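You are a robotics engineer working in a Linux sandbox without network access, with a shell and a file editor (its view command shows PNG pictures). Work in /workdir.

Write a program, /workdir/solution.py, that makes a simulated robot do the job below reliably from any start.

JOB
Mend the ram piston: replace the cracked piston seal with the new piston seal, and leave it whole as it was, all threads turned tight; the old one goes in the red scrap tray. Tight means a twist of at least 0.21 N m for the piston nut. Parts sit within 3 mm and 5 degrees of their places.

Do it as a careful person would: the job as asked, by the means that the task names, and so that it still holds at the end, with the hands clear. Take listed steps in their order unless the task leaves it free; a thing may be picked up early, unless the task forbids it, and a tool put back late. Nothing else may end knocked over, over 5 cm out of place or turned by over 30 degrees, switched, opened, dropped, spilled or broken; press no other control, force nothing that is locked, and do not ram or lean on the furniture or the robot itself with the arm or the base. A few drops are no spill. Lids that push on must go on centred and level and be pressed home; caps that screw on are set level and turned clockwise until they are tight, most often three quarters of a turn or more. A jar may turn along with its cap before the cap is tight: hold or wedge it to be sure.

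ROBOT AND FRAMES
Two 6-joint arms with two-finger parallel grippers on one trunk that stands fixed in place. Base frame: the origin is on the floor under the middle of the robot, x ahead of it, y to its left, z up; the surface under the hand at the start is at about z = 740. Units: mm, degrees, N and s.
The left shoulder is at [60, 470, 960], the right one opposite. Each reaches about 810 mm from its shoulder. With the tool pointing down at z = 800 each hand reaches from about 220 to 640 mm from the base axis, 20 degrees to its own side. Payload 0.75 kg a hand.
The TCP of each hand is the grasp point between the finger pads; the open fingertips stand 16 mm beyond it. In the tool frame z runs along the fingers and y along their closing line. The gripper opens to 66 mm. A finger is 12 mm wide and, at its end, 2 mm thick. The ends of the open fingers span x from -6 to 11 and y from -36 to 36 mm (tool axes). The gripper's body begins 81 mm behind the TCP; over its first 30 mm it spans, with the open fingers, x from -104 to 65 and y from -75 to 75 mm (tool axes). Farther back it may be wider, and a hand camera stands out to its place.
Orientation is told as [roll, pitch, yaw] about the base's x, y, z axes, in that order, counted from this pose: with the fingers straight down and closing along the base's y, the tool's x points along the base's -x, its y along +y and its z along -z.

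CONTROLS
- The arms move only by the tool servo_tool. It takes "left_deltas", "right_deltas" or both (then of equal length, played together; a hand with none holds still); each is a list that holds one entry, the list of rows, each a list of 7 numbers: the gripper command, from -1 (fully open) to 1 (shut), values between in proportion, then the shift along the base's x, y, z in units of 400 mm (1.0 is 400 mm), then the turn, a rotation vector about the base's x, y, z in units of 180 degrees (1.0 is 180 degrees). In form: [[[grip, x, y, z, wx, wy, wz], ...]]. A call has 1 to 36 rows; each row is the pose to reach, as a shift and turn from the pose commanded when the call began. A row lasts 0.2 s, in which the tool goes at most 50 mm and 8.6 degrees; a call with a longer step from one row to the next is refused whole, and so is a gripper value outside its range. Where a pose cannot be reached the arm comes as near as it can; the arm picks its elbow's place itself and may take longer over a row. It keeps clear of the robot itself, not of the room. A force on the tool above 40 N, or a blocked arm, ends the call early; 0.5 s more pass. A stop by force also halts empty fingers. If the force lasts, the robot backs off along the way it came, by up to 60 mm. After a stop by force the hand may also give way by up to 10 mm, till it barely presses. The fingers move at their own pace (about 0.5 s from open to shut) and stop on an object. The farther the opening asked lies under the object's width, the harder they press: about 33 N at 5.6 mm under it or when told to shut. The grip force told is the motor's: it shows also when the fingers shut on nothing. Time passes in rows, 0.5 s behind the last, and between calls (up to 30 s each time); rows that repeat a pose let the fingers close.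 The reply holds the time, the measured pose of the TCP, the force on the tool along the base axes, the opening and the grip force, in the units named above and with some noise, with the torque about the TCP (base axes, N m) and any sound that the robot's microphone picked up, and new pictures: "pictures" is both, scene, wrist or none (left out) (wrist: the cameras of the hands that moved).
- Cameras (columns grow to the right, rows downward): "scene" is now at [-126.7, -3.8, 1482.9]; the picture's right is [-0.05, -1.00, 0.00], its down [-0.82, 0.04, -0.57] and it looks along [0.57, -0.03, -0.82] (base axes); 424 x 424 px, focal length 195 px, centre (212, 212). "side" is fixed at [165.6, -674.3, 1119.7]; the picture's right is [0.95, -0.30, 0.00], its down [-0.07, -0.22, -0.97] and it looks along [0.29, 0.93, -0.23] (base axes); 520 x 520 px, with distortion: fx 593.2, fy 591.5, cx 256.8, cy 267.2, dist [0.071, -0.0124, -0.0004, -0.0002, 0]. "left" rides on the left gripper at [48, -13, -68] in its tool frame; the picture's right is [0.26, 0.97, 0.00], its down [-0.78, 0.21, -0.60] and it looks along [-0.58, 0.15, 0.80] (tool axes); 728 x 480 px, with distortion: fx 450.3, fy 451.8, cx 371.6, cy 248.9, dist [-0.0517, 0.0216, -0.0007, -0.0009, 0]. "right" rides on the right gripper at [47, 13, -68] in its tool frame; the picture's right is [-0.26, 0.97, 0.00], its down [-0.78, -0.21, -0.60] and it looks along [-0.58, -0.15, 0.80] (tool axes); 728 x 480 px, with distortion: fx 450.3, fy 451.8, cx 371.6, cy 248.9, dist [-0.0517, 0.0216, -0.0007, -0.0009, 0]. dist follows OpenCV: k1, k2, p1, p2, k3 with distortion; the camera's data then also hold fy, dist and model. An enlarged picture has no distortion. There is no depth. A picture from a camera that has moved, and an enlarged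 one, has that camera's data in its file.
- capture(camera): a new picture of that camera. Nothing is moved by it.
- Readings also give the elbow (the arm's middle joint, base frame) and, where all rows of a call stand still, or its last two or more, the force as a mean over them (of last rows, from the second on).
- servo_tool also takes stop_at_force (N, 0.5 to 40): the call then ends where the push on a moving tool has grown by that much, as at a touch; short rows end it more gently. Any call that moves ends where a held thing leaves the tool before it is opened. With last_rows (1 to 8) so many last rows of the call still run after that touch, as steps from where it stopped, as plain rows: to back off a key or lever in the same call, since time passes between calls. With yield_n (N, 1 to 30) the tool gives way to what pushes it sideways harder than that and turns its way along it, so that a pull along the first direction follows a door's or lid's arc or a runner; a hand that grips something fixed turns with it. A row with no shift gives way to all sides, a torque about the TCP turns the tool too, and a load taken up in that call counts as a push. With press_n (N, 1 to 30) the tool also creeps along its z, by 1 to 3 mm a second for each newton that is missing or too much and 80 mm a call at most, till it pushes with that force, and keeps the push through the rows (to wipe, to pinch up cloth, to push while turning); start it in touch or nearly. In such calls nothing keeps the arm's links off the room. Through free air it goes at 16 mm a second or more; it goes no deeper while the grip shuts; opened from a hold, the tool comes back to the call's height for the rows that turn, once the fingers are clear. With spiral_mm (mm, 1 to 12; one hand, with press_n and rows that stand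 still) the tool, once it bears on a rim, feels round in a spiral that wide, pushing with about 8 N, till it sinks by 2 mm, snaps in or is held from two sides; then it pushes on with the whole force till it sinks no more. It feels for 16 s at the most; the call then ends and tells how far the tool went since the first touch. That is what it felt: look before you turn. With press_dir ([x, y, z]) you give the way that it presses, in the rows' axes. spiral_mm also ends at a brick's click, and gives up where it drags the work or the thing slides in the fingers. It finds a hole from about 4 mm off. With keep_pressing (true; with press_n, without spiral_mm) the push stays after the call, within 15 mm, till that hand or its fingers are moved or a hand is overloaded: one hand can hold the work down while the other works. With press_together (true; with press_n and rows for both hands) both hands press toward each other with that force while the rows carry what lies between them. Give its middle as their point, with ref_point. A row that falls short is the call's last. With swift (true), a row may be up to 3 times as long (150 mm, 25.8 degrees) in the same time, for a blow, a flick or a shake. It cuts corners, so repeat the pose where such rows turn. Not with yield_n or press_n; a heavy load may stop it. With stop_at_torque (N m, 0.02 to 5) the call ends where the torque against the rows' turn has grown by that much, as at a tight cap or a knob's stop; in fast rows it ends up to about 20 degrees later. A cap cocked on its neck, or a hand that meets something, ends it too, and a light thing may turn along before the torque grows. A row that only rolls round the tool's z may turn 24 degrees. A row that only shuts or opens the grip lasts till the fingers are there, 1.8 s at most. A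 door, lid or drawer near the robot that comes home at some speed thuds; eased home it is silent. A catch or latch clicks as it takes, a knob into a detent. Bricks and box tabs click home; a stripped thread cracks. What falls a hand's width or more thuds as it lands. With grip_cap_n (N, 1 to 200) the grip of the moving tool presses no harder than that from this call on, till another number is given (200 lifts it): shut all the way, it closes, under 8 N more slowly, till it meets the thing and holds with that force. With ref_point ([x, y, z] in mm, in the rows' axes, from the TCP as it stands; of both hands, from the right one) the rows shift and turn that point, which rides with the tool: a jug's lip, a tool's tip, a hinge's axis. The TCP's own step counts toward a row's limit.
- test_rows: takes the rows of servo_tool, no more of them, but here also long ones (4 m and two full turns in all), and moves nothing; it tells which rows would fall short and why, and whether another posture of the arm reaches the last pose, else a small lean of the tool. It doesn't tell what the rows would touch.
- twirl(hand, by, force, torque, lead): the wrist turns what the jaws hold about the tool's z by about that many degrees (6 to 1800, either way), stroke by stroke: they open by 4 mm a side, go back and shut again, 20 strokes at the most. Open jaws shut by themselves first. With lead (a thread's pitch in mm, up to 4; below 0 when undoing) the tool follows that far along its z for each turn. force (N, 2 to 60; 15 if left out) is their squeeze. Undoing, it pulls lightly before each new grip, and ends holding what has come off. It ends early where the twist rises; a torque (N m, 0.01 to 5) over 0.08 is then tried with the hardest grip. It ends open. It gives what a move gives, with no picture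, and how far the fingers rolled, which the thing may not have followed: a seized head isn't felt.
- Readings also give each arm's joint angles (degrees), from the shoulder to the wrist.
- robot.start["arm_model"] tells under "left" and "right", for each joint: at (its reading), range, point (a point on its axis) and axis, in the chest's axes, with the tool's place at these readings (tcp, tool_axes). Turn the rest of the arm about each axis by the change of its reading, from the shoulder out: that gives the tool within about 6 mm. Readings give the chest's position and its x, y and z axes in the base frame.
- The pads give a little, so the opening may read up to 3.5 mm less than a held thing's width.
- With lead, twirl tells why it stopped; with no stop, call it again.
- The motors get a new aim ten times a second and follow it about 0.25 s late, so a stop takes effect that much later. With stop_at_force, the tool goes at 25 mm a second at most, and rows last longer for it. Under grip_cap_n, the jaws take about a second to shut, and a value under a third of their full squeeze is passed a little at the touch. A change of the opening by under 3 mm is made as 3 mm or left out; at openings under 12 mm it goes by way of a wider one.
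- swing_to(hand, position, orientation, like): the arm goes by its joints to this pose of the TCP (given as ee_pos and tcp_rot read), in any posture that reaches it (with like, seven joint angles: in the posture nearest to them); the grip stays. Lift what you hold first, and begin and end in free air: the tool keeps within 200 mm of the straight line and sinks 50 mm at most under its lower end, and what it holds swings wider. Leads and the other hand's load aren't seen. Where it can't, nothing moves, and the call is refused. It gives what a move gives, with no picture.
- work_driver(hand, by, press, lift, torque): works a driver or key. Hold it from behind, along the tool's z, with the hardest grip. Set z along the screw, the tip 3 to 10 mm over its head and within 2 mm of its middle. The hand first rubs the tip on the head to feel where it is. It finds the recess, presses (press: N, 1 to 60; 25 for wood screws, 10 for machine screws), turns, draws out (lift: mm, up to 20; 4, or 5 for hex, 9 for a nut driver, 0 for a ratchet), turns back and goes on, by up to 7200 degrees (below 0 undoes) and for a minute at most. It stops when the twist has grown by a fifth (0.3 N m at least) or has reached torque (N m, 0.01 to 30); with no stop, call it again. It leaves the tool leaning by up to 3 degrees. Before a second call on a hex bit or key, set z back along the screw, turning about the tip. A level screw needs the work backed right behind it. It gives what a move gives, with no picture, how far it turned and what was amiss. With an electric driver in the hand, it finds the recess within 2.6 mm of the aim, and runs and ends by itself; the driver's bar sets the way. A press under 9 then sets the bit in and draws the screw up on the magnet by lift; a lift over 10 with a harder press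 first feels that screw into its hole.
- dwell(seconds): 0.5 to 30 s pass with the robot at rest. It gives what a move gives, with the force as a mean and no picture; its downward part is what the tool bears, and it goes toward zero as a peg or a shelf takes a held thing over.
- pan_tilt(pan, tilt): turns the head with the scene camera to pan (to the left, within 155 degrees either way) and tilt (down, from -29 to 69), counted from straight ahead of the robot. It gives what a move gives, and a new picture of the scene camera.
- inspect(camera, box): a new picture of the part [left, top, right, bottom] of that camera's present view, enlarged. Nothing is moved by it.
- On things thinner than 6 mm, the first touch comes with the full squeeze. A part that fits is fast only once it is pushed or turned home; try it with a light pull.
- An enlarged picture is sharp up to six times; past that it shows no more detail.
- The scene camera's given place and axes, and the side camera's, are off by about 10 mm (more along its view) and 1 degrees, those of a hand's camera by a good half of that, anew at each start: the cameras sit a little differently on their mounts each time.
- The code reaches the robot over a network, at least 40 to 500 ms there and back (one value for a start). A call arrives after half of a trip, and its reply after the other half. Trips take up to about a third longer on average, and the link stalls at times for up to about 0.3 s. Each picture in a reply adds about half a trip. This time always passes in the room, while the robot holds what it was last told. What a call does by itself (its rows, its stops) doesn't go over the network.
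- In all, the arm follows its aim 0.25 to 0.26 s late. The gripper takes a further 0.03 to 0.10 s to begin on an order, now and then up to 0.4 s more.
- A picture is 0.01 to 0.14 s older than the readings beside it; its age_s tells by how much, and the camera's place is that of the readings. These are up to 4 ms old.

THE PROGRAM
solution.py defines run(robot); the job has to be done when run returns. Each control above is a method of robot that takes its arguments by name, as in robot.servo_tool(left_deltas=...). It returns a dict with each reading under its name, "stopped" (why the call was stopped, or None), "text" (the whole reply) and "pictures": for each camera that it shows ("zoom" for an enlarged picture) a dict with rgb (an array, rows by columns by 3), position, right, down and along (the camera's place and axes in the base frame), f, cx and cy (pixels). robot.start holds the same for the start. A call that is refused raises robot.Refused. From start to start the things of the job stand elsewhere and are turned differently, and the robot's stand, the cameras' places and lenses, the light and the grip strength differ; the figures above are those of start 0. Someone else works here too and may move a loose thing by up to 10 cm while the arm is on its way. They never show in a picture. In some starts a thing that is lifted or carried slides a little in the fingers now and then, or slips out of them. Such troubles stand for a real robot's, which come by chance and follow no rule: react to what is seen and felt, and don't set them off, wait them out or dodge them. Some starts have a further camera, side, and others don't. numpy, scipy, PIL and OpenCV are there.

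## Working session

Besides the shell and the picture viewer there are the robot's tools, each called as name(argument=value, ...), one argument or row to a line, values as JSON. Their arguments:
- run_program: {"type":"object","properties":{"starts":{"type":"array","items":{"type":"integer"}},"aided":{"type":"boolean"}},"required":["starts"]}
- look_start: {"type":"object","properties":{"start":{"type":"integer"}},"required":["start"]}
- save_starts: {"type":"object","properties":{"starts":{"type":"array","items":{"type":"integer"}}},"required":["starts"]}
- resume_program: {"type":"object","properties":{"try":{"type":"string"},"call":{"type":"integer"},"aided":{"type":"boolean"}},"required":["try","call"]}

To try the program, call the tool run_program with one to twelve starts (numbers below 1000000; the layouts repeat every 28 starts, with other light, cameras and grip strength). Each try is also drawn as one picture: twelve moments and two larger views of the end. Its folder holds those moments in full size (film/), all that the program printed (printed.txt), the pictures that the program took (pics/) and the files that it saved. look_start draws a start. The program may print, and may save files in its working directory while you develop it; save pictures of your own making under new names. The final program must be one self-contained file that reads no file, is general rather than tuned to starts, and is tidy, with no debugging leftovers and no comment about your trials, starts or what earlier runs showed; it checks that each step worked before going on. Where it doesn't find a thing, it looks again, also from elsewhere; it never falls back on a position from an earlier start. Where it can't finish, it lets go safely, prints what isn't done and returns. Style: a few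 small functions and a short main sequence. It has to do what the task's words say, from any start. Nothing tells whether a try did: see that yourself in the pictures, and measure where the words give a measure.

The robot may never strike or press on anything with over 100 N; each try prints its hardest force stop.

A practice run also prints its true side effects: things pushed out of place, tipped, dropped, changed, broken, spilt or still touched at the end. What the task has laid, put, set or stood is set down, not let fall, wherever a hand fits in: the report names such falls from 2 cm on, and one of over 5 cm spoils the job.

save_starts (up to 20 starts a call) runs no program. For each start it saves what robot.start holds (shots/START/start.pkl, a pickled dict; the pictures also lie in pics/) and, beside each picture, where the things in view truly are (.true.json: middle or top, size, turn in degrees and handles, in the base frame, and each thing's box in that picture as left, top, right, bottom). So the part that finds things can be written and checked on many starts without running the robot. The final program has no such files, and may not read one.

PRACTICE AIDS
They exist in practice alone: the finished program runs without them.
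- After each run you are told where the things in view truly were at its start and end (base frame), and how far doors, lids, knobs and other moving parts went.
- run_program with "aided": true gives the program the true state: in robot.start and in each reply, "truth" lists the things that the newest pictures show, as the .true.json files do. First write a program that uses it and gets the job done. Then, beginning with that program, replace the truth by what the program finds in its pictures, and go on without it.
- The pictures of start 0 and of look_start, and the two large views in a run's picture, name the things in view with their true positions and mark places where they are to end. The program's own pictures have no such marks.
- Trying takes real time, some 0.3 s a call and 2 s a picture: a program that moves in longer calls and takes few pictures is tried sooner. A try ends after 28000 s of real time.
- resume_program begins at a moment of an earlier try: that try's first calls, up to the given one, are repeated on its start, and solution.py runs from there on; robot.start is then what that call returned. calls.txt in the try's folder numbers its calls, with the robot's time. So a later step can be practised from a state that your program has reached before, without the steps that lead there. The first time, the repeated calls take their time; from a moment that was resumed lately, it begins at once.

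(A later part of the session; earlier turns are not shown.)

```bash
cd /workdir && cat src/a_geo.py src/b_things.py src/c_vision.py
```

```text
"""Replaces the cracked seal of the ram piston.

The left hand takes the stack off the rod and lays it out on the mat. It holds the piston down while the right hand
draws the seal off the hub and scraps it, then builds the stack up again with the new seal and tightens the nut.
Lengths are in mm, angles in degrees, and poses are 4 x 4 matrices in the base frame.
"""
import re
from functools import cached_property, lru_cache
from itertools import takewhile
from operator import itemgetter

import cv2
import numpy as np
from numpy.linalg import inv, norm
from scipy.spatial.transform import Rotation


class Mishap(Exception):
    """A move went wrong; the step can be tried again."""


class Unfinished(Exception):
    """A step of the job can't be done."""


# ---------------------------------------------------------------- geometry

DOWN = np.diag([-1.0, 1.0, -1.0])
ASKEW = 8


def turn(vector):
    return Rotation.from_rotvec(vector, degrees=True).as_matrix()


def turn_of(R):
    return Rotation.from_matrix(R).as_rotvec(degrees=True)


def frame(R=np.eye(3), p=(0, 0, 0)):
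    T = np.eye(4)
    T[:3, :3], T[:3, 3] = R, p
    return T


def shift(x=0.0, y=0.0, z=0.0):
    return frame(p=(x, y, z))


def spin(angle):
    return frame(turn([0, 0, angle]))


def twist(x):
    return frame(turn(x[3:]), x[:3])


def put(T, points):
    return np.asarray(points, float) @ T[:3, :3].T + T[:3, 3]


def unit(v):
    return v / (norm(v, axis=-1, keepdims=True) + 1e-9)


def heading(v):
    return np.degrees(np.arctan2(v[1], v[0]))


def upright(T):
    return shift(*T[:3, 3]) @ spin(heading(T[:3, 0]))


def tilt_of(T):
    return np.degrees(np.arccos(min(1.0, abs(T[2, 2]))))


def straightened(T):
    return T if tilt_of(T) > ASKEW else upright(T)


def difference(A, B):
    """The shift and the rotation vector that lead from pose A to pose B."""
    return np.r_[B[:3, 3] - A[:3, 3], turn_of(B[:3, :3] @ A[:3, :3].T)]


def between(A, B, share):
    way = difference(A, B) * share
    return frame(turn(way[3:]) @ A[:3, :3], A[:3, 3] + way[:3])


def grid(*axes):
    return np.stack(np.meshgrid(*axes, indexing='ij'), -1).reshape(-1, len(axes)).astype(float)


def polygon(radius, sides=48):
    angles = np.arange(sides) * 2 * np.pi / sides
    return radius * np.c_[np.cos(angles), np.sin(angles)]


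def rectangle(a, b):
    return np.array([[a, b], [-a, b], [-a, -b], [a, -b]], float)


def at_height(outline, z):
    return np.c_[outline, np.full(len(outline), z)]


# A solid is an upright prism: (outline, foot, top).

def corners(solids):
    return np.vstack([at_height(outline, z) for outline, *ends in solids for z in ends])


def moved(solids, T):
    """The solids at a pose, or one that encloses them where the pose is askew."""
    if solids and tilt_of(T) > ASKEW:
        points = put(T, corners(solids))
        return [(cv2.convexHull(points[:, :2].round(1).astype(np.float32))[:, 0], points[:, 2].min(), points[:, 2].max())]
    return [(outline @ T[:2, :2].T + T[:2, 3], foot + T[2, 3], top + T[2, 3]) for outline, foot, top in solids]


def depths(points, solid):
    """How far the points lie under each face of a solid."""
    outline, foot, top = solid
    sides = unit((np.roll(outline, -1, 0) - outline)[:, ::-1] * [1, -1])
    return np.c_[(sides * outline).sum(1) - points[:, :2] @ sides.T, top - points[:, 2], points[:, 2] - foot]


def gap(points, solids):
    return min(-depths(points, solid).min(1).max() for solid in solids)


def hidden(points, eye, solids):
    """Which points lie behind one of the solids, seen from the eye."""
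    result = np.zeros(len(points), bool)
    for solid in solids:
        depth = depths(points, solid) - 0.15
        rate = depth - depths(eye[None], solid) + 0.15 + 1e-9
        enter = np.where(rate < 0, depth / rate, 0).max(1).clip(0)
        result |= enter < np.where(rate > 0, depth / rate, 1).min(1).clip(None, 1)
    return result


# An array of edges has a row for each point: the point, then its tangent.

def rim(outline, z):
    if len(outline) > 6:
        return np.c_[at_height(outline, z), at_height(unit(outline[:, ::-1] * [-1, 1]), 0)]
    sides, shares = np.roll(outline, -1, 0) - outline, np.linspace(0.08, 0.92, 24 if len(outline) == 4 else 7)
    points = (outline[:, None] + shares[:, None] * sides[:, None]).reshape(-1, 2)
    return np.c_[at_height(points, z), at_height(np.repeat(unit(sides), len(shares), 0), 0)]


def facing(edges, eye):
    return ((eye[:2] - edges[:, :2]) * edges[:, 4:2:-1] * [1, -1]).sum(1) > 0


def outline_edges(solid, eye):
    """The edges of a solid that stand out when it is seen from the eye."""
    outline, foot, top = solid
    upper, lower = rim(outline, top), rim(outline, foot)
    bearing = outline @ [-eye[1], eye[0]] / ((eye[:2] - outline) @ eye[:2])
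    flanks = [[*outline[i], z, 0, 0, 1] for i in (bearing.argmin(), bearing.argmax())
              for z in np.arange(foot + 1.5, top - 1, 2.5)]
    return np.vstack([upper[(facing(upper, eye) != (eye[2] > top)) | (len(outline) <= 6)],
                      lower[facing(lower, eye) != (eye[2] < foot)], *flanks])


def bore_edges(radius, foot, top, eye):
    """The near edge of a bore's mouth, and what shows of its far end."""
    mouth, end = rim(polygon(radius), top), rim(polygon(radius), foot)
    sight = end[:, :2] + (eye[:2] - end[:, :2]) * (top - foot) / (eye[2] - foot)
    return np.r_[mouth[facing(mouth, eye)], end[norm(sight, axis=1) < radius - 0.2]]


# ---------------------------------------------------------------- the things of the job

# Tones are (brightness, red over green, blue over green) in log units, counted from the mat's.
MAT, RED, BLUE, ORANGE = (0, 0, 0), (-0.65, 2.55, 0.1), (-0.1, -0.6, 1.25), (-0.2, 1.4, -0.75)
BRASS, WHITE, STEEL = (-0.2, 0.5, -0.7), (0.55, 0.35, 0.25), (0.2, 0.3, 0.35)
GREY, BLACK = (-0.4, 0.4, 0.2), (-0.8, 0.3, 0.4)

TABLE_HEIGHT = 740
ROD_TOP, HUB_TOP = 173.5, 142.5
ROD_BORE, HUB_BORE = 10.4, 17.35
NUT_HOME, NUT_TORQUE = 162.5, 0.5
ROBOT_STAND = (rectangle(172, 640), 0, 838)
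NEAREST_GRIP, NEAREST_LIFT = 181, 215
LEAFLET_BEHIND = 125


class Thing:
    """A rigid thing whose place is told from the thing (or hand) that carries it.

    marks pairs tones with the points that show them. seat is the height of its foot on the ram, and tip the
    height of the fingertips over its foot when it is gripped, with the jaws that width apart.
    """

    def __init__(self, name, solids=(), marks=(), bore=0.0, seat=0.0, width=0.0, tip=3.5):
        self.name, self.solids, self.marks, self.bore = name, list(solids), list(marks), bore
        self.seat, self.width, self.tip = seat, width, tip
        self.entry = HUB_TOP if bore == HUB_BORE else ROD_TOP
        self.base, self.place, self.load = None, np.eye(4), []

    @property
    def pose(self):
        return self.base.pose @ self.place if self.base else self.place

    def height_over(self, other):
        return self.pose[2, 3] - other.pose[2, 3]

    def put_on(self, base, pose):
        if self.base:
            self.base.load.remove(self)
        base.load.append(self)
        self.base, self.place = base, inv(base.pose) @ pose

    def shape(self, without=None):
        """Its solids, with those of all that it carries."""
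        return self.solids + [solid for thing in self.load if thing is not without
                              for solid in moved(thing.shape(without), thing.place)]

    def resting(self, R):
        """The pose in which it rests on the origin when it is turned by R."""
        points = corners(self.solids) @ R.T
        return frame(R, -np.r_[points[:, :2].mean(0), points[:, 2].min()])

    def edges(self, pose):
        """A function that gives the edges that are seen from an eye point, when it stands about at this pose."""
        solids, around = self.shape(), moved(self.base.shape(without=self), self.base.pose)
        screens = [solid for solid in around if gap(pose[None, :3, 3], [solid]) < 130]

        def seen_from(eye):
            edges = np.vstack([outline_edges(solid, eye) for solid in solids])
            edges = edges[~hidden(edges[:, :3], eye, solids)]
            if self.bore and eye[2] > self.solids[-1][2] + 20:
                edges = np.r_[edges, bore_edges(self.bore, self.solids[0][1] + 0.3, self.solids[-1][2] - 0.3, eye)]
            return edges[~hidden(put(pose, edges[:, :3]), put(pose, eye), screens)]

        return seen_from


def disc(radius, foot, top, sides=48):
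    """A turned part as a solid, without its chamfers."""
    chamfer = 0.5 if sides > 6 else 0.2
    return polygon(radius, sides), foot + chamfer, top - chamfer


def circle(radius, z):
    return at_height(polygon(radius, 16), z)


def band(radius, z, half_angle=45):
    """Points on the side of a ring that is turned to the robot."""
    angles = np.radians(np.linspace(-half_angle, half_angle, 11))
    return at_height(-radius * np.c_[np.cos(angles), np.sin(angles)], z)


def ring(name, tone, radius, height, bore, seat, sides=48):
    face = radius * np.cos(np.pi / sides)
    marks = [(tone, circle((face + bore) / 2, height)), (MAT, circle(radius + height + 4, 0))]
    return Thing(name, [disc(radius, 0, height, sides)], marks, bore, seat, 2 * face)


def make_ram():
    solids = [(rectangle(52, 62), 0, 7.5), (rectangle(27.1, 38.1), 10.5, 43.3), disc(15, 43, 85), disc(10, 84, ROD_TOP)]
    marks = [(ORANGE, band(25, 101.5)), (ORANGE, band(25, 137.5)), (BRASS, circle(13, 176.5)), (MAT, band(95, 0))]
    return Thing('ram', solids, marks)


def make_piston():
    """The piston body with the guide ring and the back-up ring that stay on it."""
    solids = [disc(24, 0, 12), disc(25, 12, 22), disc(24.5, 22, 29), disc(17, 28.5, 58)]
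    marks = [(ORANGE, band(25, 17)), (WHITE, band(24.5, 25.5)), (STEEL, circle(13.5, 58)), (MAT, band(36, 0))]
    return Thing('piston body', solids, marks, ROD_BORE, seat=84.5, width=34, tip=44)


def make_tray():
    marks = [(RED, grid(range(-54, 55, 9), range(-68, 69, 8), [22]))]
    return Thing('scrap tray', [(rectangle(55, 70), 0, 35)], marks)


# ---------------------------------------------------------------- pictures

MAT_POINTS = grid(np.arange(172, 660, 4), np.arange(-300, 640, 4), [TABLE_HEIGHT])


class View:
    """A picture, with the pose of its camera and the part of it that nothing in the hand covers."""

    def __init__(self, picture, pose=None):
        self.rgb = picture['rgb']
        self.size = np.array(self.rgb.shape[1::-1])
        axes = np.array([picture['right'], picture['down'], picture['along']]).T
        self.pose = frame(turn(turn_of(axes)), picture['position']) if pose is None else pose
        self.focal = np.array([picture['f'], picture.get('fy', picture['f'])])
        self.centre = np.array([picture['cx'], picture['cy']]) - 0.5
        self.dist = np.array(picture.get('dist', np.zeros(5)), float)
        r, g, b = np.log(cv2.GaussianBlur(self.rgb.astype(np.float32), (0, 0), 0.7) + 14).transpose(2, 0, 1)
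        self.tones = np.dstack([(r + g + b) / 3, 2 * (r - g), 2 * (b - g)])
        self.free = np.ones(self.rgb.shape[:2], np.float32)

    def project(self, points):
        """Pixels of points that are given in the camera's axes."""
        x, y = np.moveaxis(points[..., :2] / np.maximum(points[..., 2:], 1), -1, 0)
        k1, k2, p1, p2, k3 = self.dist
        r = np.minimum(x * x + y * y, 2)
        gain = 1 + r * (k1 + r * (k2 + r * k3))
        return np.stack([x * gain + 2 * p1 * x * y + p2 * (r + 2 * x * x),
                         y * gain + 2 * p2 * x * y + p1 * (r + 2 * y * y)], -1) * self.focal + self.centre

    def pixels(self, points):
        return self.project(put(inv(self.pose), points))

    def sample(self, image, pixels):
        """Values of an image at an array (m, n, 2) of pixels; zero outside it."""
        return cv2.remap(image, pixels.astype(np.float32), None, cv2.INTER_LINEAR)

    def sees(self, pixels):
        inside = ((pixels > 3) & (pixels < self.size - 4)).all(-1)
        return inside & (self.sample(self.free, pixels[None])[0] > 0.5)

    def cover(self, points):
        """Leaves out the part of the picture that lies behind these points."""
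        hull = cv2.convexHull(self.pixels(points).clip(-3000, 3000).astype(np.int32))
        cv2.fillConvexPoly(self.free, hull, 0)
        cv2.polylines(self.free, [hull], True, 0, 7)

    @cached_property
    def contrasts(self):
        """The tones counted from those of the mat nearby, which takes out shadows and colour casts."""
        tones = self.tones[::4, ::4]
        greenish = (tones[..., 1] + tones[..., 2] < -0.3) & (tones[..., 0] > 3.9)
        usual = np.median(tones[greenish | ~greenish.any()], 0)
        _, red, blue = np.dsplit(tones - usual, 3)
        green = (red + blue < 0.18) & (np.abs(red - blue) < 0.5)
        sums = cv2.GaussianBlur(np.dstack([tones - usual, np.ones_like(green)]) * green, (0, 0), 8)
        return self.tones - usual - cv2.resize(sums[..., :3] / (sums[..., 3:] + 0.05), self.size)

    @lru_cache(8)
    def likeness(self, tone):
        """For each pixel, from 0 to 1, how much it looks like the tone."""
        spread = 0.13 + 0.27 * norm(tone[1:])
        return np.exp(-np.square((self.contrasts - tone) / [0.55, spread, spread]).sum(2)).astype(np.float32)

    def search(self, marks, places, unseen=0.2):
        """The place at which the marks match the picture best, and how well, from 0 to 1."""
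        score = np.ones(len(places))
        for tone, points in marks:
            pixels = self.pixels(places[:, None] + points)
            score *= unseen + self.sample((self.likeness(tone) - unseen) * self.free, pixels).mean(1)
        return places[score.argmax()], abs(score.max()) ** (1 / len(marks))

    def find_edges(self, points, tangents, reach):
        """For model edge points in camera axes: the nearby picture edges, their normals and weights."""
        at = self.project(points)
        along = unit(self.project(points + 0.2 * tangents) - at)
        normal = along[:, ::-1] * [-1, 1]
        s = np.arange(-reach - 1.5, reach + 1.6, 0.5)
        line = at[:, None] + s[:, None] * normal[:, None]
        tones = sum(self.sample(self.tones, (line + k * along[:, None]).clip(0, self.size - 1.01))
                    for k in (-1.5, 0, 1.5)) / 3
        step, s = norm(tones[:, 4:] - tones[:, :-4], axis=2), s[3:-3]
        before, mid, after = step[:, :-2], step[:, 1:-1], step[:, 2:]
        score = ((mid >= before) & (mid > after)) * mid / (mid + 0.25) * np.exp(-(s / reach) ** 2)
        best = np.arange(len(at)), score.argmax(1)
        fine = 0.25 * (before - after)[best] / np.minimum((before + after - 2 * mid)[best], -1e-6)
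        weight = (score[best] > 0) * np.clip((mid[best] - 0.04) / 0.15, 0, 1)
        return at + (s[best[1]] + fine.clip(-0.5, 0.5))[:, None] * normal, normal, weight


def fit(sights, prior, spread, start=None):
    """Refines the pose of a thing on the edges in its pictures.

    sights holds pairs of a view and a function that gives the thing's edges as seen from an eye point.
    spread is how far the pose may be off the prior, along and about the thing's axes.
    Returns the share of edge points that were found in place, and the pose.
    """
    pose, stiffness = prior if start is None else start, np.diag(1 / np.square(spread))
    for reach in (14, 10, 8, 6, 4, 3, 2, 2):
        misses, slopes, weights = [], [], []
        for view, seen_from in sights:
            to_camera = inv(view.pose) @ pose
            edges = seen_from(inv(to_camera)[:3, 3])
            if len(edges):
                edges = edges[view.sees(view.project(put(to_camera, edges[:, :3])))]
            if len(edges) < 20:
                return 0.0, pose
            at, normal, weight = view.find_edges(put(to_camera, edges[:, :3]), edges[:, 3:] @ to_camera[:3, :3].T, reach)
            miss, *nudged = [((view.project(put(to_camera @ twist(x), edges[:, :3])) - at) * normal).sum(1)
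                             for x in np.r_[np.zeros((1, 6)), np.eye(6) / 100]]
            misses.append(miss), slopes.append((nudged - miss).T * 100), weights.append(weight)
        miss, slope, weight = map(np.concatenate, (misses, slopes, weights))
        x, off = np.zeros(6), difference(np.eye(4), inv(prior) @ pose)
        for _ in range(12):
            trust = slope.T * weight / (1 + ((miss + slope @ x) * 4 / reach) ** 2) / max(reach, 3)
            x = -np.linalg.solve(trust @ slope + stiffness, trust @ miss + stiffness @ off)
        pose = pose @ twist(x)
    return float(np.mean((np.abs(miss + slope @ x) < 1) & (weight > 0.2))), pose


def best_fit(view, thing, guesses, spread):
    """The best of the fits that begin at these poses; a very good one ends the search."""
    best = 0.0, thing.pose
    for guess in guesses:
        best = max(best, fit([(view, thing.edges(guess))], guess, spread), key=itemgetter(0))
        if best[0] > 0.8:
            break
    return best
```

```bash
cd /workdir && cat src/d_hand.py
```

```text
# ---------------------------------------------------------------- the arms

PAD_MIDDLE = 3.5


def block(*spans):
    return grid(*(np.linspace(low, high, int((high - low) / 18) + 2) for low, high in spans))


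# Points on the gripper's body, in the tool frame: rail, motor, bracket and camera.
GRIPPER = np.vstack([block((-35, 30), (-75, 75), (-107, -68)), block((-30, 30), (-30, 30), (-230, -100)),
                     block((-104, -30), (-25, 25), (-170, -108)), block((42, 74), (-30, 30), (-110, -62))])
BARE = len(GRIPPER) + 36


def finger(side, width, lengths):
    """Points on the edges of one finger, at these lengths from its tip."""
    return np.array([[x + dx * up, side * (width / 2 + y + dy * up), 16 - up] for up in lengths
                     for x, y, dx, dy in ((8.8, 0, 0.21, 0.1), (8.8, 2.5, 0.21, 0.41), (-0.9, 0, -0.36, 0.1))])


def finger_edges(width):
    """The outline of both fingers as their camera sees it: points, tangents and outward directions."""
    up, across = np.linspace(2, 50, 24)[:, None], np.linspace(0.15, 0.85, 8)[:, None]
    near, far = np.array([0.211, 0.41, -1]), np.array([-0.358, 0.099, -1])
    lines = [([8.76, 2.44, 16] + 0.7 * up * near, near, [1, 1, 0]), ([-0.91, 0, 16] + up * far, far, [-1, -1, 0]),
             ([-0.91, 0, 16] + across * [9.67, 0, 0], [1, 0, 0], [0, -1, 1])]
    one = np.vstack([np.c_[p + [0, width / 2, 0], np.tile(np.r_[t, o], (len(p), 1))] for p, t, o in lines])
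    return np.r_[one, one * np.tile([1, -1, 1], 3)]


def grasp(yaw, lean, tip):
    """The tool's pose from the foot of a ring, with the fingertips on its diameter and that far above its foot.

    The fingers lean out of the vertical and point toward the heading yaw.
    """
    slope = frame(turn([0, -lean, 0]) @ DOWN)
    return spin(yaw) @ shift(z=tip + 5.3 * np.sin(np.radians(lean))) @ slope @ shift(-PAD_MIDDLE, 0, -16)


class Hand(Thing):
    """One arm. Its pose is that of the TCP, with the tilt error of the readings taken out."""

    JOINTS = [0, 1, 3, 4, 5, 6]
    DEAD_BAND = np.array([0.16, 0.58, 0.18, 0.0, 0.02, 0.03])
    COMPLIANCE = np.array([0.29, 0.3, 0.2, 0.8, 0.5, 2.0])
    MOST_SAG = 2.5

    def __init__(self, robot, readings, side):
        super().__init__(side)
        self.robot, self.readings, self.other = robot, readings, None
        model, chest = robot.start['arm_model'][side], np.array(robot.start['chest position'])
        self.zero, self.limits = np.array(model['at'])[self.JOINTS], np.array(model['range'])[self.JOINTS]
        self.points, self.axes = np.array(model['point'])[self.JOINTS] + chest, unit(np.array(model['axis'])[self.JOINTS])
        self.tool = frame(turn(turn_of(np.array(model['tool_axes']).T)), model['tcp'] + chest)
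        self.error, self.grip = np.eye(3), -1.0
        self.command = self.joints(frame(DOWN, self.value('ee_pos')))
        self.sag = self.command - self.angles()
        self.mount = inv(self.read_pose()) @ View(robot.start['pictures'][side]).pose

    def value(self, name):
        return self.readings[f'{self.name}_{name}']

    def angles(self):
        return np.array(self.value('joint angles'))[self.JOINTS]

    def read_pose(self):
        R = Rotation.from_euler('xyz', self.value('tcp_rot'), degrees=True).as_matrix()
        return frame(R @ DOWN, self.value('ee_pos'))

    def bearing(self, pose):
        return heading(pose[:3, 3] - self.points[1])

    def error_at(self, pose):
        """The rotation from the read to the true orientation; it turns along with the arm's plane."""
        plane = turn([0, 0, self.bearing(pose)])
        return plane @ self.error @ plane.T

    @property
    def pose(self):
        T = self.read_pose()
        return frame(self.error_at(T) @ T[:3, :3], T[:3, 3])

    def level(self, seen):
        """Corrects the tilt error by the seen pose of an upright thing, and returns that thing's true pose."""
        before, across = self.pose, np.cross(seen[:3, 2], [0, 0, 1])
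        plane = turn([0, 0, self.bearing(before)])
        self.error = plane.T @ turn(unit(across) * tilt_of(seen)) @ plane @ self.error
        return self.pose @ inv(before) @ seen

    def forward(self, q):
        """The pose that these joint angles read as, and its Jacobian."""
        T, axes = np.eye(4), []
        for R, axis, point in zip(turn(self.axes * (q - self.zero)[:, None]), self.axes, self.points):
            axes.append((T[:3, :3] @ axis, put(T, point)))
            T = T @ frame(R, point - R @ point)
        T = T @ self.tool
        axis, point = np.array(axes).transpose(1, 0, 2)
        return T, np.c_[np.radians(np.cross(axis, T[:3, 3] - point)), axis].T

    def joints(self, target, q=None):
        q = self.angles() if q is None else q
        for _ in range(30):
            T, jacobian = self.forward(q)
            miss = difference(T, target)
            if np.abs(miss).max() < 0.005:
                break
            step = np.linalg.lstsq(jacobian, miss, rcond=1e-4)[0]
            q = q + step / max(1, np.abs(step).max() / 10)
        return q

    def reaches(self, target):
        """Whether the arm gets to a pose clear of its joints' ends and without straightening its wrist."""
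        q, margin = self.joints(target), np.array([5, 2, 12, 5, 5, 5])
        inside = (q > self.limits[:, 0] + margin) & (q < self.limits[:, 1] - margin)
        return inside.all() and q[4] > 14 and norm(difference(self.forward(q)[0], target)) < 0.1

    def headroom(self, pose):
        """How far above a pose the arm still reaches."""
        return next((rise for rise in range(300, 0, -20) if self.reaches(shift(z=rise + 20) @ pose)), 0)

    def hull(self, width=66):
        """Points on the gripper and on what it holds, in the tool frame."""
        fingers = [finger(side, width, (0, 10, 20, 35, 50, 65)) for side in (1, -1)]
        return np.vstack([GRIPPER, *fingers, *(put(part.place, corners(part.shape())[::4]) for part in self.load)])

    def holding_at(self, pose):
        """The hand's pose, facing ahead, that has the held part upright at the place of pose."""
        grip = inv(self.load[0].place)
        return shift(*pose[:3, 3]) @ spin(90 - heading(grip[:3, 1])) @ grip

    def setting_down(self):
        """The hand's pose that rests the held part on the origin, level enough to settle on its foot."""
        part = self.load[0]
        slant = tilt_of(part.place)
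        grip = between(frame(DOWN), self.holding_at(np.eye(4)), np.clip(slant - 28, 0, 40 + part.tip / 2) / max(slant, 1))
        return part.resting((grip @ part.place)[:3, :3]) @ inv(part.place)

    def note_rest(self):
        """Notes that the command is now just what holds the arm where it stands."""
        self.command = self.angles() + self.sag

    def play(self, steps, **options):
        """Plays rows that are given as changes of the commanded joint angles."""
        start = self.forward(self.command)[0]
        rows = [[self.grip, *difference(start, self.forward(self.command + step)[0]) / np.repeat([400, 180], 3)]
                for step in steps]
        try:
            reply = self.robot.servo_tool(**{f'{self.name}_deltas': [np.array(rows).tolist()]}, **options)
        except self.robot.Refused as refusal:
            self.note_rest()
            raise Mishap(refusal) from refusal
        self.readings.update(reply)
        stop, shortfalls = reply['stopped'], re.findall(r'short by ([\d.]+) mm', reply['text'])
        self.command = self.command + steps[-1]
        if stop or shortfalls:
            self.note_rest()
        if stop:
            self.other.note_rest()
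        if stop and ('stop_at_torque' not in options or 'left the tool' in stop):
            raise Mishap(stop)
        if any(float(shortfall) > 6 for shortfall in shortfalls):
            raise Mishap('the pose is out of reach')
        return reply

    def wait(self, rows=1, **options):
        return self.play([np.zeros(6)] * rows, **options)

    def move(self, target, pace=36, extra=0.0):
        """A straight move. Each joint is led by its dead band on the way and is relaxed at the end."""
        start, end = self.read_pose(), frame(self.error_at(target).T @ target[:3, :3], target[:3, 3])
        way = difference(start, end)
        n = int(np.clip(np.ceil(max(norm(way[:3]) / pace, norm(way[3:]) / 6)), 1, 33))
        path = [self.joints(start)]
        for share in np.arange(1, n + 1) / n:
            path.append(self.joints(between(start, end, share), path[-1]))
        path = np.array(path) - path[0]
        path[:, 3:5] *= np.where(np.abs(path[:, 3:5]).max(0) < 0.4, 0.6, 1)
        path[1:] += extra
        led = path[1:] + self.DEAD_BAND * np.clip(np.diff(path, axis=0) * n ** 0.5 / 0.06, -1, 1)
        self.play([*led, led[-1], led[-1], path[-1]])

    def settle(self, target, tolerance=0.7, pace=12):
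        """Moves until the readings are within the tolerance of the target, or the hand rests on something."""
        idle = max(self.value('ft_force')[2], 0)
        for _ in range(8):
            miss = difference(self.pose, target)
            if max(norm(miss[:2]), abs(miss[2]) * 0.7, norm(miss[3:])) < tolerance:
                break
            self.move(target, pace)
            if self.value('ft_force')[2] > idle + 12 or norm(self.value('ft_force')[:2]) > 22:
                return self.relax()
        self.sag = np.clip(self.command - self.angles(), -self.MOST_SAG, self.MOST_SAG)
        self.note_rest()

    def push(self, rise, limit, step=12, rock=0):
        """Moves up or down by rise, in steps, against a force up to the limit. Returns the way that is left.

        Where a step falls short, the command is reshaped so that the soft joints make a vertical force of it,
        and the last joint rocks by that many degrees to free a ring that has cocked.
        """
        goal, idle, way, short = self.pose[2, 3] + rise, self.value('ft_force')[2], np.sign(rise), 0.0
        for _ in range(int(abs(rise) / step + limit)):
            left, spare = way * (goal - self.pose[2, 3]), limit - way * (idle - self.value('ft_force')[2])
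            if left < 0.5 or spare < 0:
                break
            jacobian = self.forward(self.angles())[1]
            forcing, moving = self.COMPLIANCE * jacobian[2], np.linalg.solve(jacobian, np.eye(6)[2])
            target = shift(z=way * min(step, left + 1, max(spare / 1.5, 2))) @ self.pose
            self.move(target, max(2, step / 3), short * (forcing / (jacobian[2] @ forcing) - moving))
            if rock and way * (target[2, 3] - self.pose[2, 3]) > 1.5 and way * (goal - self.pose[2, 3]) > 5:
                self.play(np.outer([1, 1, -1, -1, 0], [0, 0, 0, 0, 0, rock]))
            short = target[2, 3] - self.pose[2, 3]
        return way * (goal - self.pose[2, 3])

    def feel_in(self, target, depth):
        """Sinks gently through a pose to this depth below it, circling where the load bears on a rim.

        The shoulder alone does the sinking, which keeps the hand from drifting sideways.
        """
        now, jacobian = self.forward(self.angles())
        step, stalls = np.eye(6)[1] * -2 / jacobian[2, 1], -2
        self.settle(self.forward(self.angles() - 2.5 * step)[0] @ inv(now) @ target)
        self.play([np.sign(step) * self.DEAD_BAND] * 2)
        while stalls < 5 and self.pose[2, 3] > target[2, 3] - depth:
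            before = self.pose[2, 3]
            circling = np.c_[np.zeros((8, 3)), polygon(0.35 * (stalls - 1), 8), [3, 3, -3, -3] * 2]
            self.play([step] * 2 if stalls < 2 else [*circling, np.zeros(6), np.zeros(6)])
            stalls = 0 if self.pose[2, 3] < before - 1.1 else stalls + 1

    def relax(self):
        """Takes back what the command lies beyond a touch."""
        self.play(np.outer([0.5, 1, 1], self.angles() + self.sag - self.command))

    def roll_room(self, way):
        """How far the last joint can still turn counter-clockwise (way 1) or clockwise, as seen from above."""
        return self.limits[5, 1] - 4 - way * np.sign(self.forward(self.command)[1][5, 5]) * self.command[5]

    def roll(self, angle, pace=18, **options):
        """Turns the last joint alone, counter-clockwise as seen from above. Tells whether it was stopped."""
        calls = int(abs(angle) / 172) + 1
        n, change = int(abs(angle) / calls / pace) + 1, angle / calls * np.sign(self.forward(self.command)[1][5, 5])
        rows = np.outer(np.arange(1, n + 1) / n, [0, 0, 0, 0, 0, change])
        return any(self.play(rows, **options)['stopped'] for _ in range(calls))

    def unwind(self):
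        self.roll((self.roll_room(1) - self.roll_room(-1)) / 2)

    def jaws(self, width):
        grip = float(np.clip(1 - width / 33, -1, 1))
        if grip != self.grip:
            self.grip = grip
            self.wait(3)

    def look(self):
        view = View(self.wait(pictures='wrist')['pictures'][self.name], self.pose @ self.mount)
        for side in (1, -1):
            view.cover(put(self.pose, finger(side, self.value('width'), (0, 20, 40, 55))))
        return view

    def fit_fingers(self):
        """The tool's pose in the camera's axes, from pictures of the fingers at two openings, and how well it fits."""
        sights = []
        for width in (46, 66):
            self.jaws(width)
            view, edges = self.look(), finger_edges(self.value('width'))
            view.pose, view.free[:] = np.eye(4), 1
            sights.append((view, lambda eye, edges=edges: edges[:, :6]))
        tool, shade = inv(self.mount), cv2.GaussianBlur(view.tones[..., 0].clip(3.9, 4.7), (0, 0), 1)
        fits = []
        for depth in range(-24, 25, 3):
            shifts = grid(range(-14, 15), range(-14, 15), [depth])
            outer, inner = (view.sample(shade, view.project(put(tool, edges[:, :3] + k * edges[:, 6:]) + shifts[:, None]))
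                            for k in (0.8, -0.8))
            best = shifts[((outer - inner) * (outer * inner > 0)).sum(1).argmax()]
            fits.append(fit(sights, tool, [6, 6, 6, 0.5, 0.5, 0.5], shift(*best) @ tool))
        return max(fits, key=itemgetter(0))

    def find_mount(self):
        """Finds the camera's true place on the gripper, turning to another background if need be."""
        for angle in (30, -60, 30):
            quality, tool = self.fit_fingers()
            if quality > 0.7:
                self.mount = inv(tool)
                return
            self.roll(angle)
        raise Unfinished(f'the {self.name} camera does not show its fingers')
```

```bash
cd /workdir && cat src/e_bench.py
```

```text
# ---------------------------------------------------------------- finding things and getting about

# Where the left hand looks from in a search: x, y and its lean.
LOOKOUTS = (380, 250, -20), (260, 100, -30), (380, 480, -20), (270, 400, -30), (380, 20, 0), (480, 300, 0)


class Bench:
    """The table with the things of the job, as far as they are known, and the two hands."""

    def __init__(self, robot):
        readings = dict(robot.start)
        self.robot, self.left, self.right = robot, Hand(robot, readings, 'left'), Hand(robot, readings, 'right')
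        self.left.other, self.right.other = self.right, self.left
        self.table = Thing('table', [ROBOT_STAND])
        self.ram, self.tray, self.piston = make_ram(), make_tray(), make_piston()
        self.old_seal = ring('cracked seal', GREY, 25.5, 12, HUB_BORE, 113.5)
        self.new_seal = ring('new seal', BLUE, 25.5, 12, HUB_BORE, 113.5)
        self.nut = ring('piston nut', BRASS, 17.2, 14, ROD_BORE, 168, sides=6)
        self.stack = [ring('back-up ring', WHITE, 24.5, 7, HUB_BORE, 125.5),
                      ring('guide ring', ORANGE, 25, 10, HUB_BORE, 132.5),
                      ring('end plate', STEEL, 24, 12, ROD_BORE, 142.5),
                      ring('thrust washer', BLACK, 18, 8, ROD_BORE, 154.5), self.nut]
        for part in [self.piston, *self.stack]:
            part.put_on(self.ram, shift(z=NUT_HOME if part is self.nut else part.seat))
        self.old_seal.put_on(self.piston, shift(z=self.old_seal.seat))
        self.head, self.head_error, self.floor = None, np.eye(4), TABLE_HEIGHT

    def on_mat(self, point):
        return shift(point[0], point[1], self.floor)

    def overview(self):
        """An enlarged picture of the mat from the head."""
        self.head = self.head or View(self.robot.pan_tilt(pan=15, tilt=52)['pictures']['scene'])
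        pixels = self.head.pixels(MAT_POINTS).clip(0, self.head.size - 1)
        box = [int(v) for v in (*pixels.min(0), *pixels.max(0))]
        view = View(self.robot.inspect(camera='scene', box=box)['pictures']['zoom'])
        view.pose = self.head_error @ view.pose
        return view

    def views(self):
        """Pictures of the mat: from the head, and from the left hand at one place after another."""
        yield self.overview()
        for x, y, lean in LOOKOUTS:
            self.travel(self.left, self.on_mat((x, y)) @ grasp(0, lean, 220))
            yield self.overview()
            yield self.left.look()

    def apart(self, thing, places, distance):
        """Which places are too far from the other parts on the mat for one of those to be taken for the thing."""
        others = [other.pose[:2, 3] for other in self.table.load if other is not thing and other.bore and thing.bore]
        return (norm(places[:, :2] - np.reshape(others, (-1, 1, 2)), axis=2) > distance).all(0)

    def sightings(self, thing, least):
        """Searches the whole mat, and puts the thing at one place after another where there is something like it."""
        places, solids = MAT_POINTS + [0, 0, self.floor - TABLE_HEIGHT], self.table.shape(without=thing)
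        places, before = places[self.apart(thing, places, 36)], (thing.base or self.table, thing.pose)
        for view in self.views():
            place, score = view.search(thing.marks, places[~hidden(places + [0, 0, 12], view.pose[:3, 3], solids)], 0)
            thing.put_on(self.table, shift(*place))
            quality, pose = (1, thing.pose) if score > least else self.match(view, thing)
            if quality > 0.6:
                thing.put_on(self.table, straightened(pose))
                places = places[norm(places - place, axis=1) > 30]
                yield place
            thing.put_on(*before)

    def find(self, thing):
        if next(self.sightings(thing, 0.45), None) is None:
            raise Unfinished(f'the {thing.name} was not found')

    def spot(self, view, thing, R):
        """How well, and at which pose near its last one, the tones of a thing that is turned by R show on the mat."""
        rest = thing.resting(R)
        near = put(self.on_mat(thing.pose[:3, 3]), grid(range(-44, 45, 2), range(-44, 45, 2), [0]))
        place, score = view.search([(tone, put(rest, points)) for tone, points in thing.marks[:2]], near)
        return score, shift(*place) @ rest

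    def usual_poses(self, view, thing):
        base = thing.base
        if base is self.table:
            score, pose = self.spot(view, thing, np.eye(3))
            return [pose @ spin(heading(thing.pose[:3, 0])), thing.pose] if score > 0.25 or thing is self.piston else []
        if isinstance(base, Hand):
            return [thing.pose @ shift(*step) for step in grid((0, -4, 4), [0], (0, -4, 4))]
        heights = np.arange(self.lowest(thing), base.solids[-1][2] + 3, 4)
        return [thing.pose] + [base.pose @ shift(z=z) for z in heights]

    def odd_poses(self, view, thing):
        """Poses of a part that has cocked on its post, or that leans or lies on its side on the mat."""
        if thing.base in (self.ram, self.piston):
            entry = thing.base.pose @ shift(z=thing.entry - thing.base.seat - 4)
            return [entry @ frame(turn([*axis, 0])) for axis in polygon(22, 12)]
        if thing.base is not self.table or not thing.bore or thing.pose[0, 3] > self.ram.pose[0, 3] + LEAFLET_BEHIND:
            return []
        spots = [self.spot(view, thing, turn([0, 0, way]) @ turn([0, slope, 0]))
                 for slope, way in grid((20, 40, 65, 90), range(0, 360, 20))]
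        known = [thing.pose] if tilt_of(thing.pose) > ASKEW else []
        return known + [pose for score, pose in sorted(spots, key=itemgetter(0), reverse=True)[:24] if score > 0.35]

    def lowest(self, part):
        return NUT_HOME if part is self.nut else part.seat - part.base.seat

    def match(self, view, thing):
        """Measures a thing in a close view. Returns how well it fits, and its pose."""
        turns = {4: range(0, 180, 15), 6: (0, 20, 40)}.get(len(thing.solids[0][0]), [0])

        def fitted(poses, tilt):
            guesses = [pose @ spin(angle) for pose in poses for angle in turns]
            quality, pose = best_fit(view, thing, guesses, [8, 8, 6, tilt, tilt, 8])
            if thing.base in (self.ram, self.piston):
                quality *= (inv(thing.base.pose) @ pose)[2, 3] > self.lowest(thing) - 5
            elif thing.base is self.table and tilt_of(pose) < ASKEW:
                quality *= self.apart(thing, pose[None, :3, 3], 20)[0]
            return quality, pose

        usual = fitted(self.usual_poses(view, thing), 2.5)
        odd = fitted(self.odd_poses(view, thing), 15) if usual[0] < 0.6 else usual
        return odd if odd[0] > 0.6 else usual

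    def recognise(self, view, thing):
        """The pose of a thing in a close view, or None if it is not there."""
        quality, pose = self.match(view, thing)
        return pose if quality > (0.4 if isinstance(thing.base, Hand) else 0.5) else None

    def travel(self, hand, target):
        """Moves up as far as the way over the things on the table needs, across, and down to the target."""
        start, hull, solids = hand.pose, hand.hull(hand.value('width')), self.table.shape()
        lowest = min(put(frame(T[:3, :3]), hull)[:, 2].min() for T in (start, target))
        limits = [(T, hand.headroom(T)) for T in (start, target)]
        for z in self.floor - lowest + np.arange(25, 240, 12):
            ends = [shift(z=np.clip(z - T[2, 3], 0, most)) @ T for T, most in limits]
            if all(gap(put(between(*ends, share), hull), solids) > 12 for share in np.linspace(0, 1, 20)):
                break
        if ends[0][2, 3] > start[2, 3] + 3:
            hand.move(ends[0], 20)
        hand.move(ends[1])
        hand.settle(target, 3, 20)

    def carry(self, hand, target):
        """Travels with a part, low over the mat as far as the way is clear, so that it can't fall far if it slips."""
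        low, high = sorted((hand.pose, target), key=lambda T: T[2, 3])
        hull, solids = hand.hull(hand.value('width')), self.table.shape()
        start = shift(z=self.floor + 34 - put(low, hull)[:, 2].min()) @ low
        way, rise = high[:2, 3] - start[:2, 3], high[2, 3] - start[2, 3]
        stations = (shift(*unit(way) * length) @ start for length in range(0, int(norm(way)), 10))
        clear = list(takewhile(lambda T: gap(put(T, hull), solids) > 16 and hand.reaches(shift(z=rise) @ T), stations))
        if len(clear) > 3 and rise > 60:
            self.travel(hand, clear[-1])
        self.travel(hand, target)

    def grip_at(self, hand, part):
        """The most natural hand pose at a part that the arm reaches with room to spare, or None."""
        pose, yaws, tip = part.pose, np.arange(-90, 91, 15.0), part.tip
        centre, flats = shift(*pose[:3, 3]), heading(pose[:3, 0])
        if tilt_of(pose) > ASKEW:
            yaws, tip = [(heading(pose[:3, 2]) + 90) % 180 - 90], -2
            centre = shift(*put(pose, [0, 0, (part.tip + part.solids[-1][2]) / 2]))
        elif part is self.nut:
            yaws += (flats + 7.5) % 15 - 7.5

        def awkwardness(yaw):
            return abs(yaw) / 30 + (part is self.nut) * abs((yaw - flats + 30) % 60 - 30) / 4

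        if part.base is not self.table:
            return centre @ grasp(min(yaws, key=awkwardness), 0, tip)
        centre[0, 3], back = max(centre[0, 3], NEAREST_GRIP), max(self.ram.pose[0, 3] + 95, pose[0, 3] + 35)
        solids, hull, options = self.table.shape(without=part), hand.hull()[:BARE], []
        for yaw, lean in grid(yaws, (0, 12, 24, 34, -12, -24, -34, -45)):
            grip = centre @ grasp(yaw, lean, tip)
            points, slant = put(grip, hull), np.degrees(np.arccos(np.clip(-grip[:3, 2] @ pose[:3, 2], -1, 1)))
            room = gap(points, solids)
            if room > -3:
                room = min(room, (back + (points[:, 2] - self.floor) / 2 - points[:, 0]).min())
                eye = put(grip @ shift(z=-35), hand.mount[:3, 3])
                blind = hidden(put(pose, circle(part.width / 2, part.solids[-1][2])), eye, solids).mean()
                cost = awkwardness(yaw) + slant / 8 + 50 * (slant > 100) + max(0, 14 - room) * 1.5 + 20 * blind
                options.append((cost, grip))
        grips = (grip for _, grip in sorted(options, key=itemgetter(0)))
        return next((grip for grip in grips if hand.reaches(grip) and hand.reaches(grip @ shift(z=-55))), None)

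    def measure(self, hand, thing):
        """Measures a thing from just above where it is thought to be. Returns the view, or None if it is not there."""
        for offset in (shift(z=-35), shift(22, 0, -60), shift(0, 10, -35)):
            expected = thing.pose
            over = shift(*expected[:3, 3]) @ frame(DOWN, (-70, 0, 130)) if thing is self.tray else self.grip_at(hand, thing)
            if over is None:
                return None
            self.travel(hand, over @ offset)
            view = hand.look()
            for part in hand.load:
                view.cover(put(part.pose, corners(part.solids)))
            pose = self.recognise(view, thing)
            if pose is not None:
                if thing.base is self.ram and thing is not self.nut and abs(pose[2, 3] - self.floor - thing.seat) < 2.5:
                    pose[2, 3] = self.floor + thing.seat
                thing.put_on(thing.base, straightened(pose) if thing.bore else upright(pose))
                if norm(difference(expected, pose)[:3]) < (40 if thing is self.tray else 15):
                    return view
        return None

    def locate(self, hand, thing):
        """Measures a thing, searching the mat for it if it has gone, and returns the view of it.

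        A part that was on the rod and is seen nowhere else is taken to be there still.
        """
        view, sightings = self.measure(hand, thing), self.sightings(thing, 0.5)
        while view is None:
            self.withdraw(hand)
            if next(sightings, None) is None:
                if thing.base is self.table:
                    raise Unfinished(f'the {thing.name} was not found')
                self.withdraw(self.left)
                return self.measure(hand, thing)
            self.withdraw(self.left)
            if self.grip_at(hand, thing) is None:
                view = self.measure(hand.other, thing)
                self.withdraw(hand.other)
            else:
                view = self.measure(hand, thing)
        return view

    def withdraw(self, hand):
        """Takes a hand to where it is clear of the work and hides nothing from the head."""
        self.travel(hand, frame(DOWN, (400, 330 if hand is self.left else -270, TABLE_HEIGHT + 280)))

    def free_place(self, hand, wish, places, footprint):
        """The pose that sets the held part down nearest to the wish, on bare mat and with room for the hand."""
        view, solids, hull = self.overview(), self.table.shape(), hand.hull()[:BARE]
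        bare = view.sample(view.likeness(MAT), view.pixels(places[:, None] + footprint)) > 0.2
        cost = norm(places[:, :2] - wish[:2], axis=1) + 3000 * (1 - bare.mean(1))
        for thing in self.table.load:
            cost += 20 * (80 - norm(places[:, :2] - thing.pose[:2, 3], axis=1)).clip(0)
        for place in map(self.on_mat, places[cost.argsort()]):
            upright_grip = place @ grasp(0, 0, 2)
            if gap(put(upright_grip, hull), solids) > 16 and hand.reaches(shift(z=220) @ upright_grip):
                for pose in (place @ spin(yaw) @ hand.setting_down() for yaw in (0, -90, 90)):
                    if gap(put(pose, hull), solids) > 12 and hand.reaches(pose) and hand.reaches(shift(z=60) @ pose):
                        return pose
        raise Unfinished('there is no free place on the mat')
```

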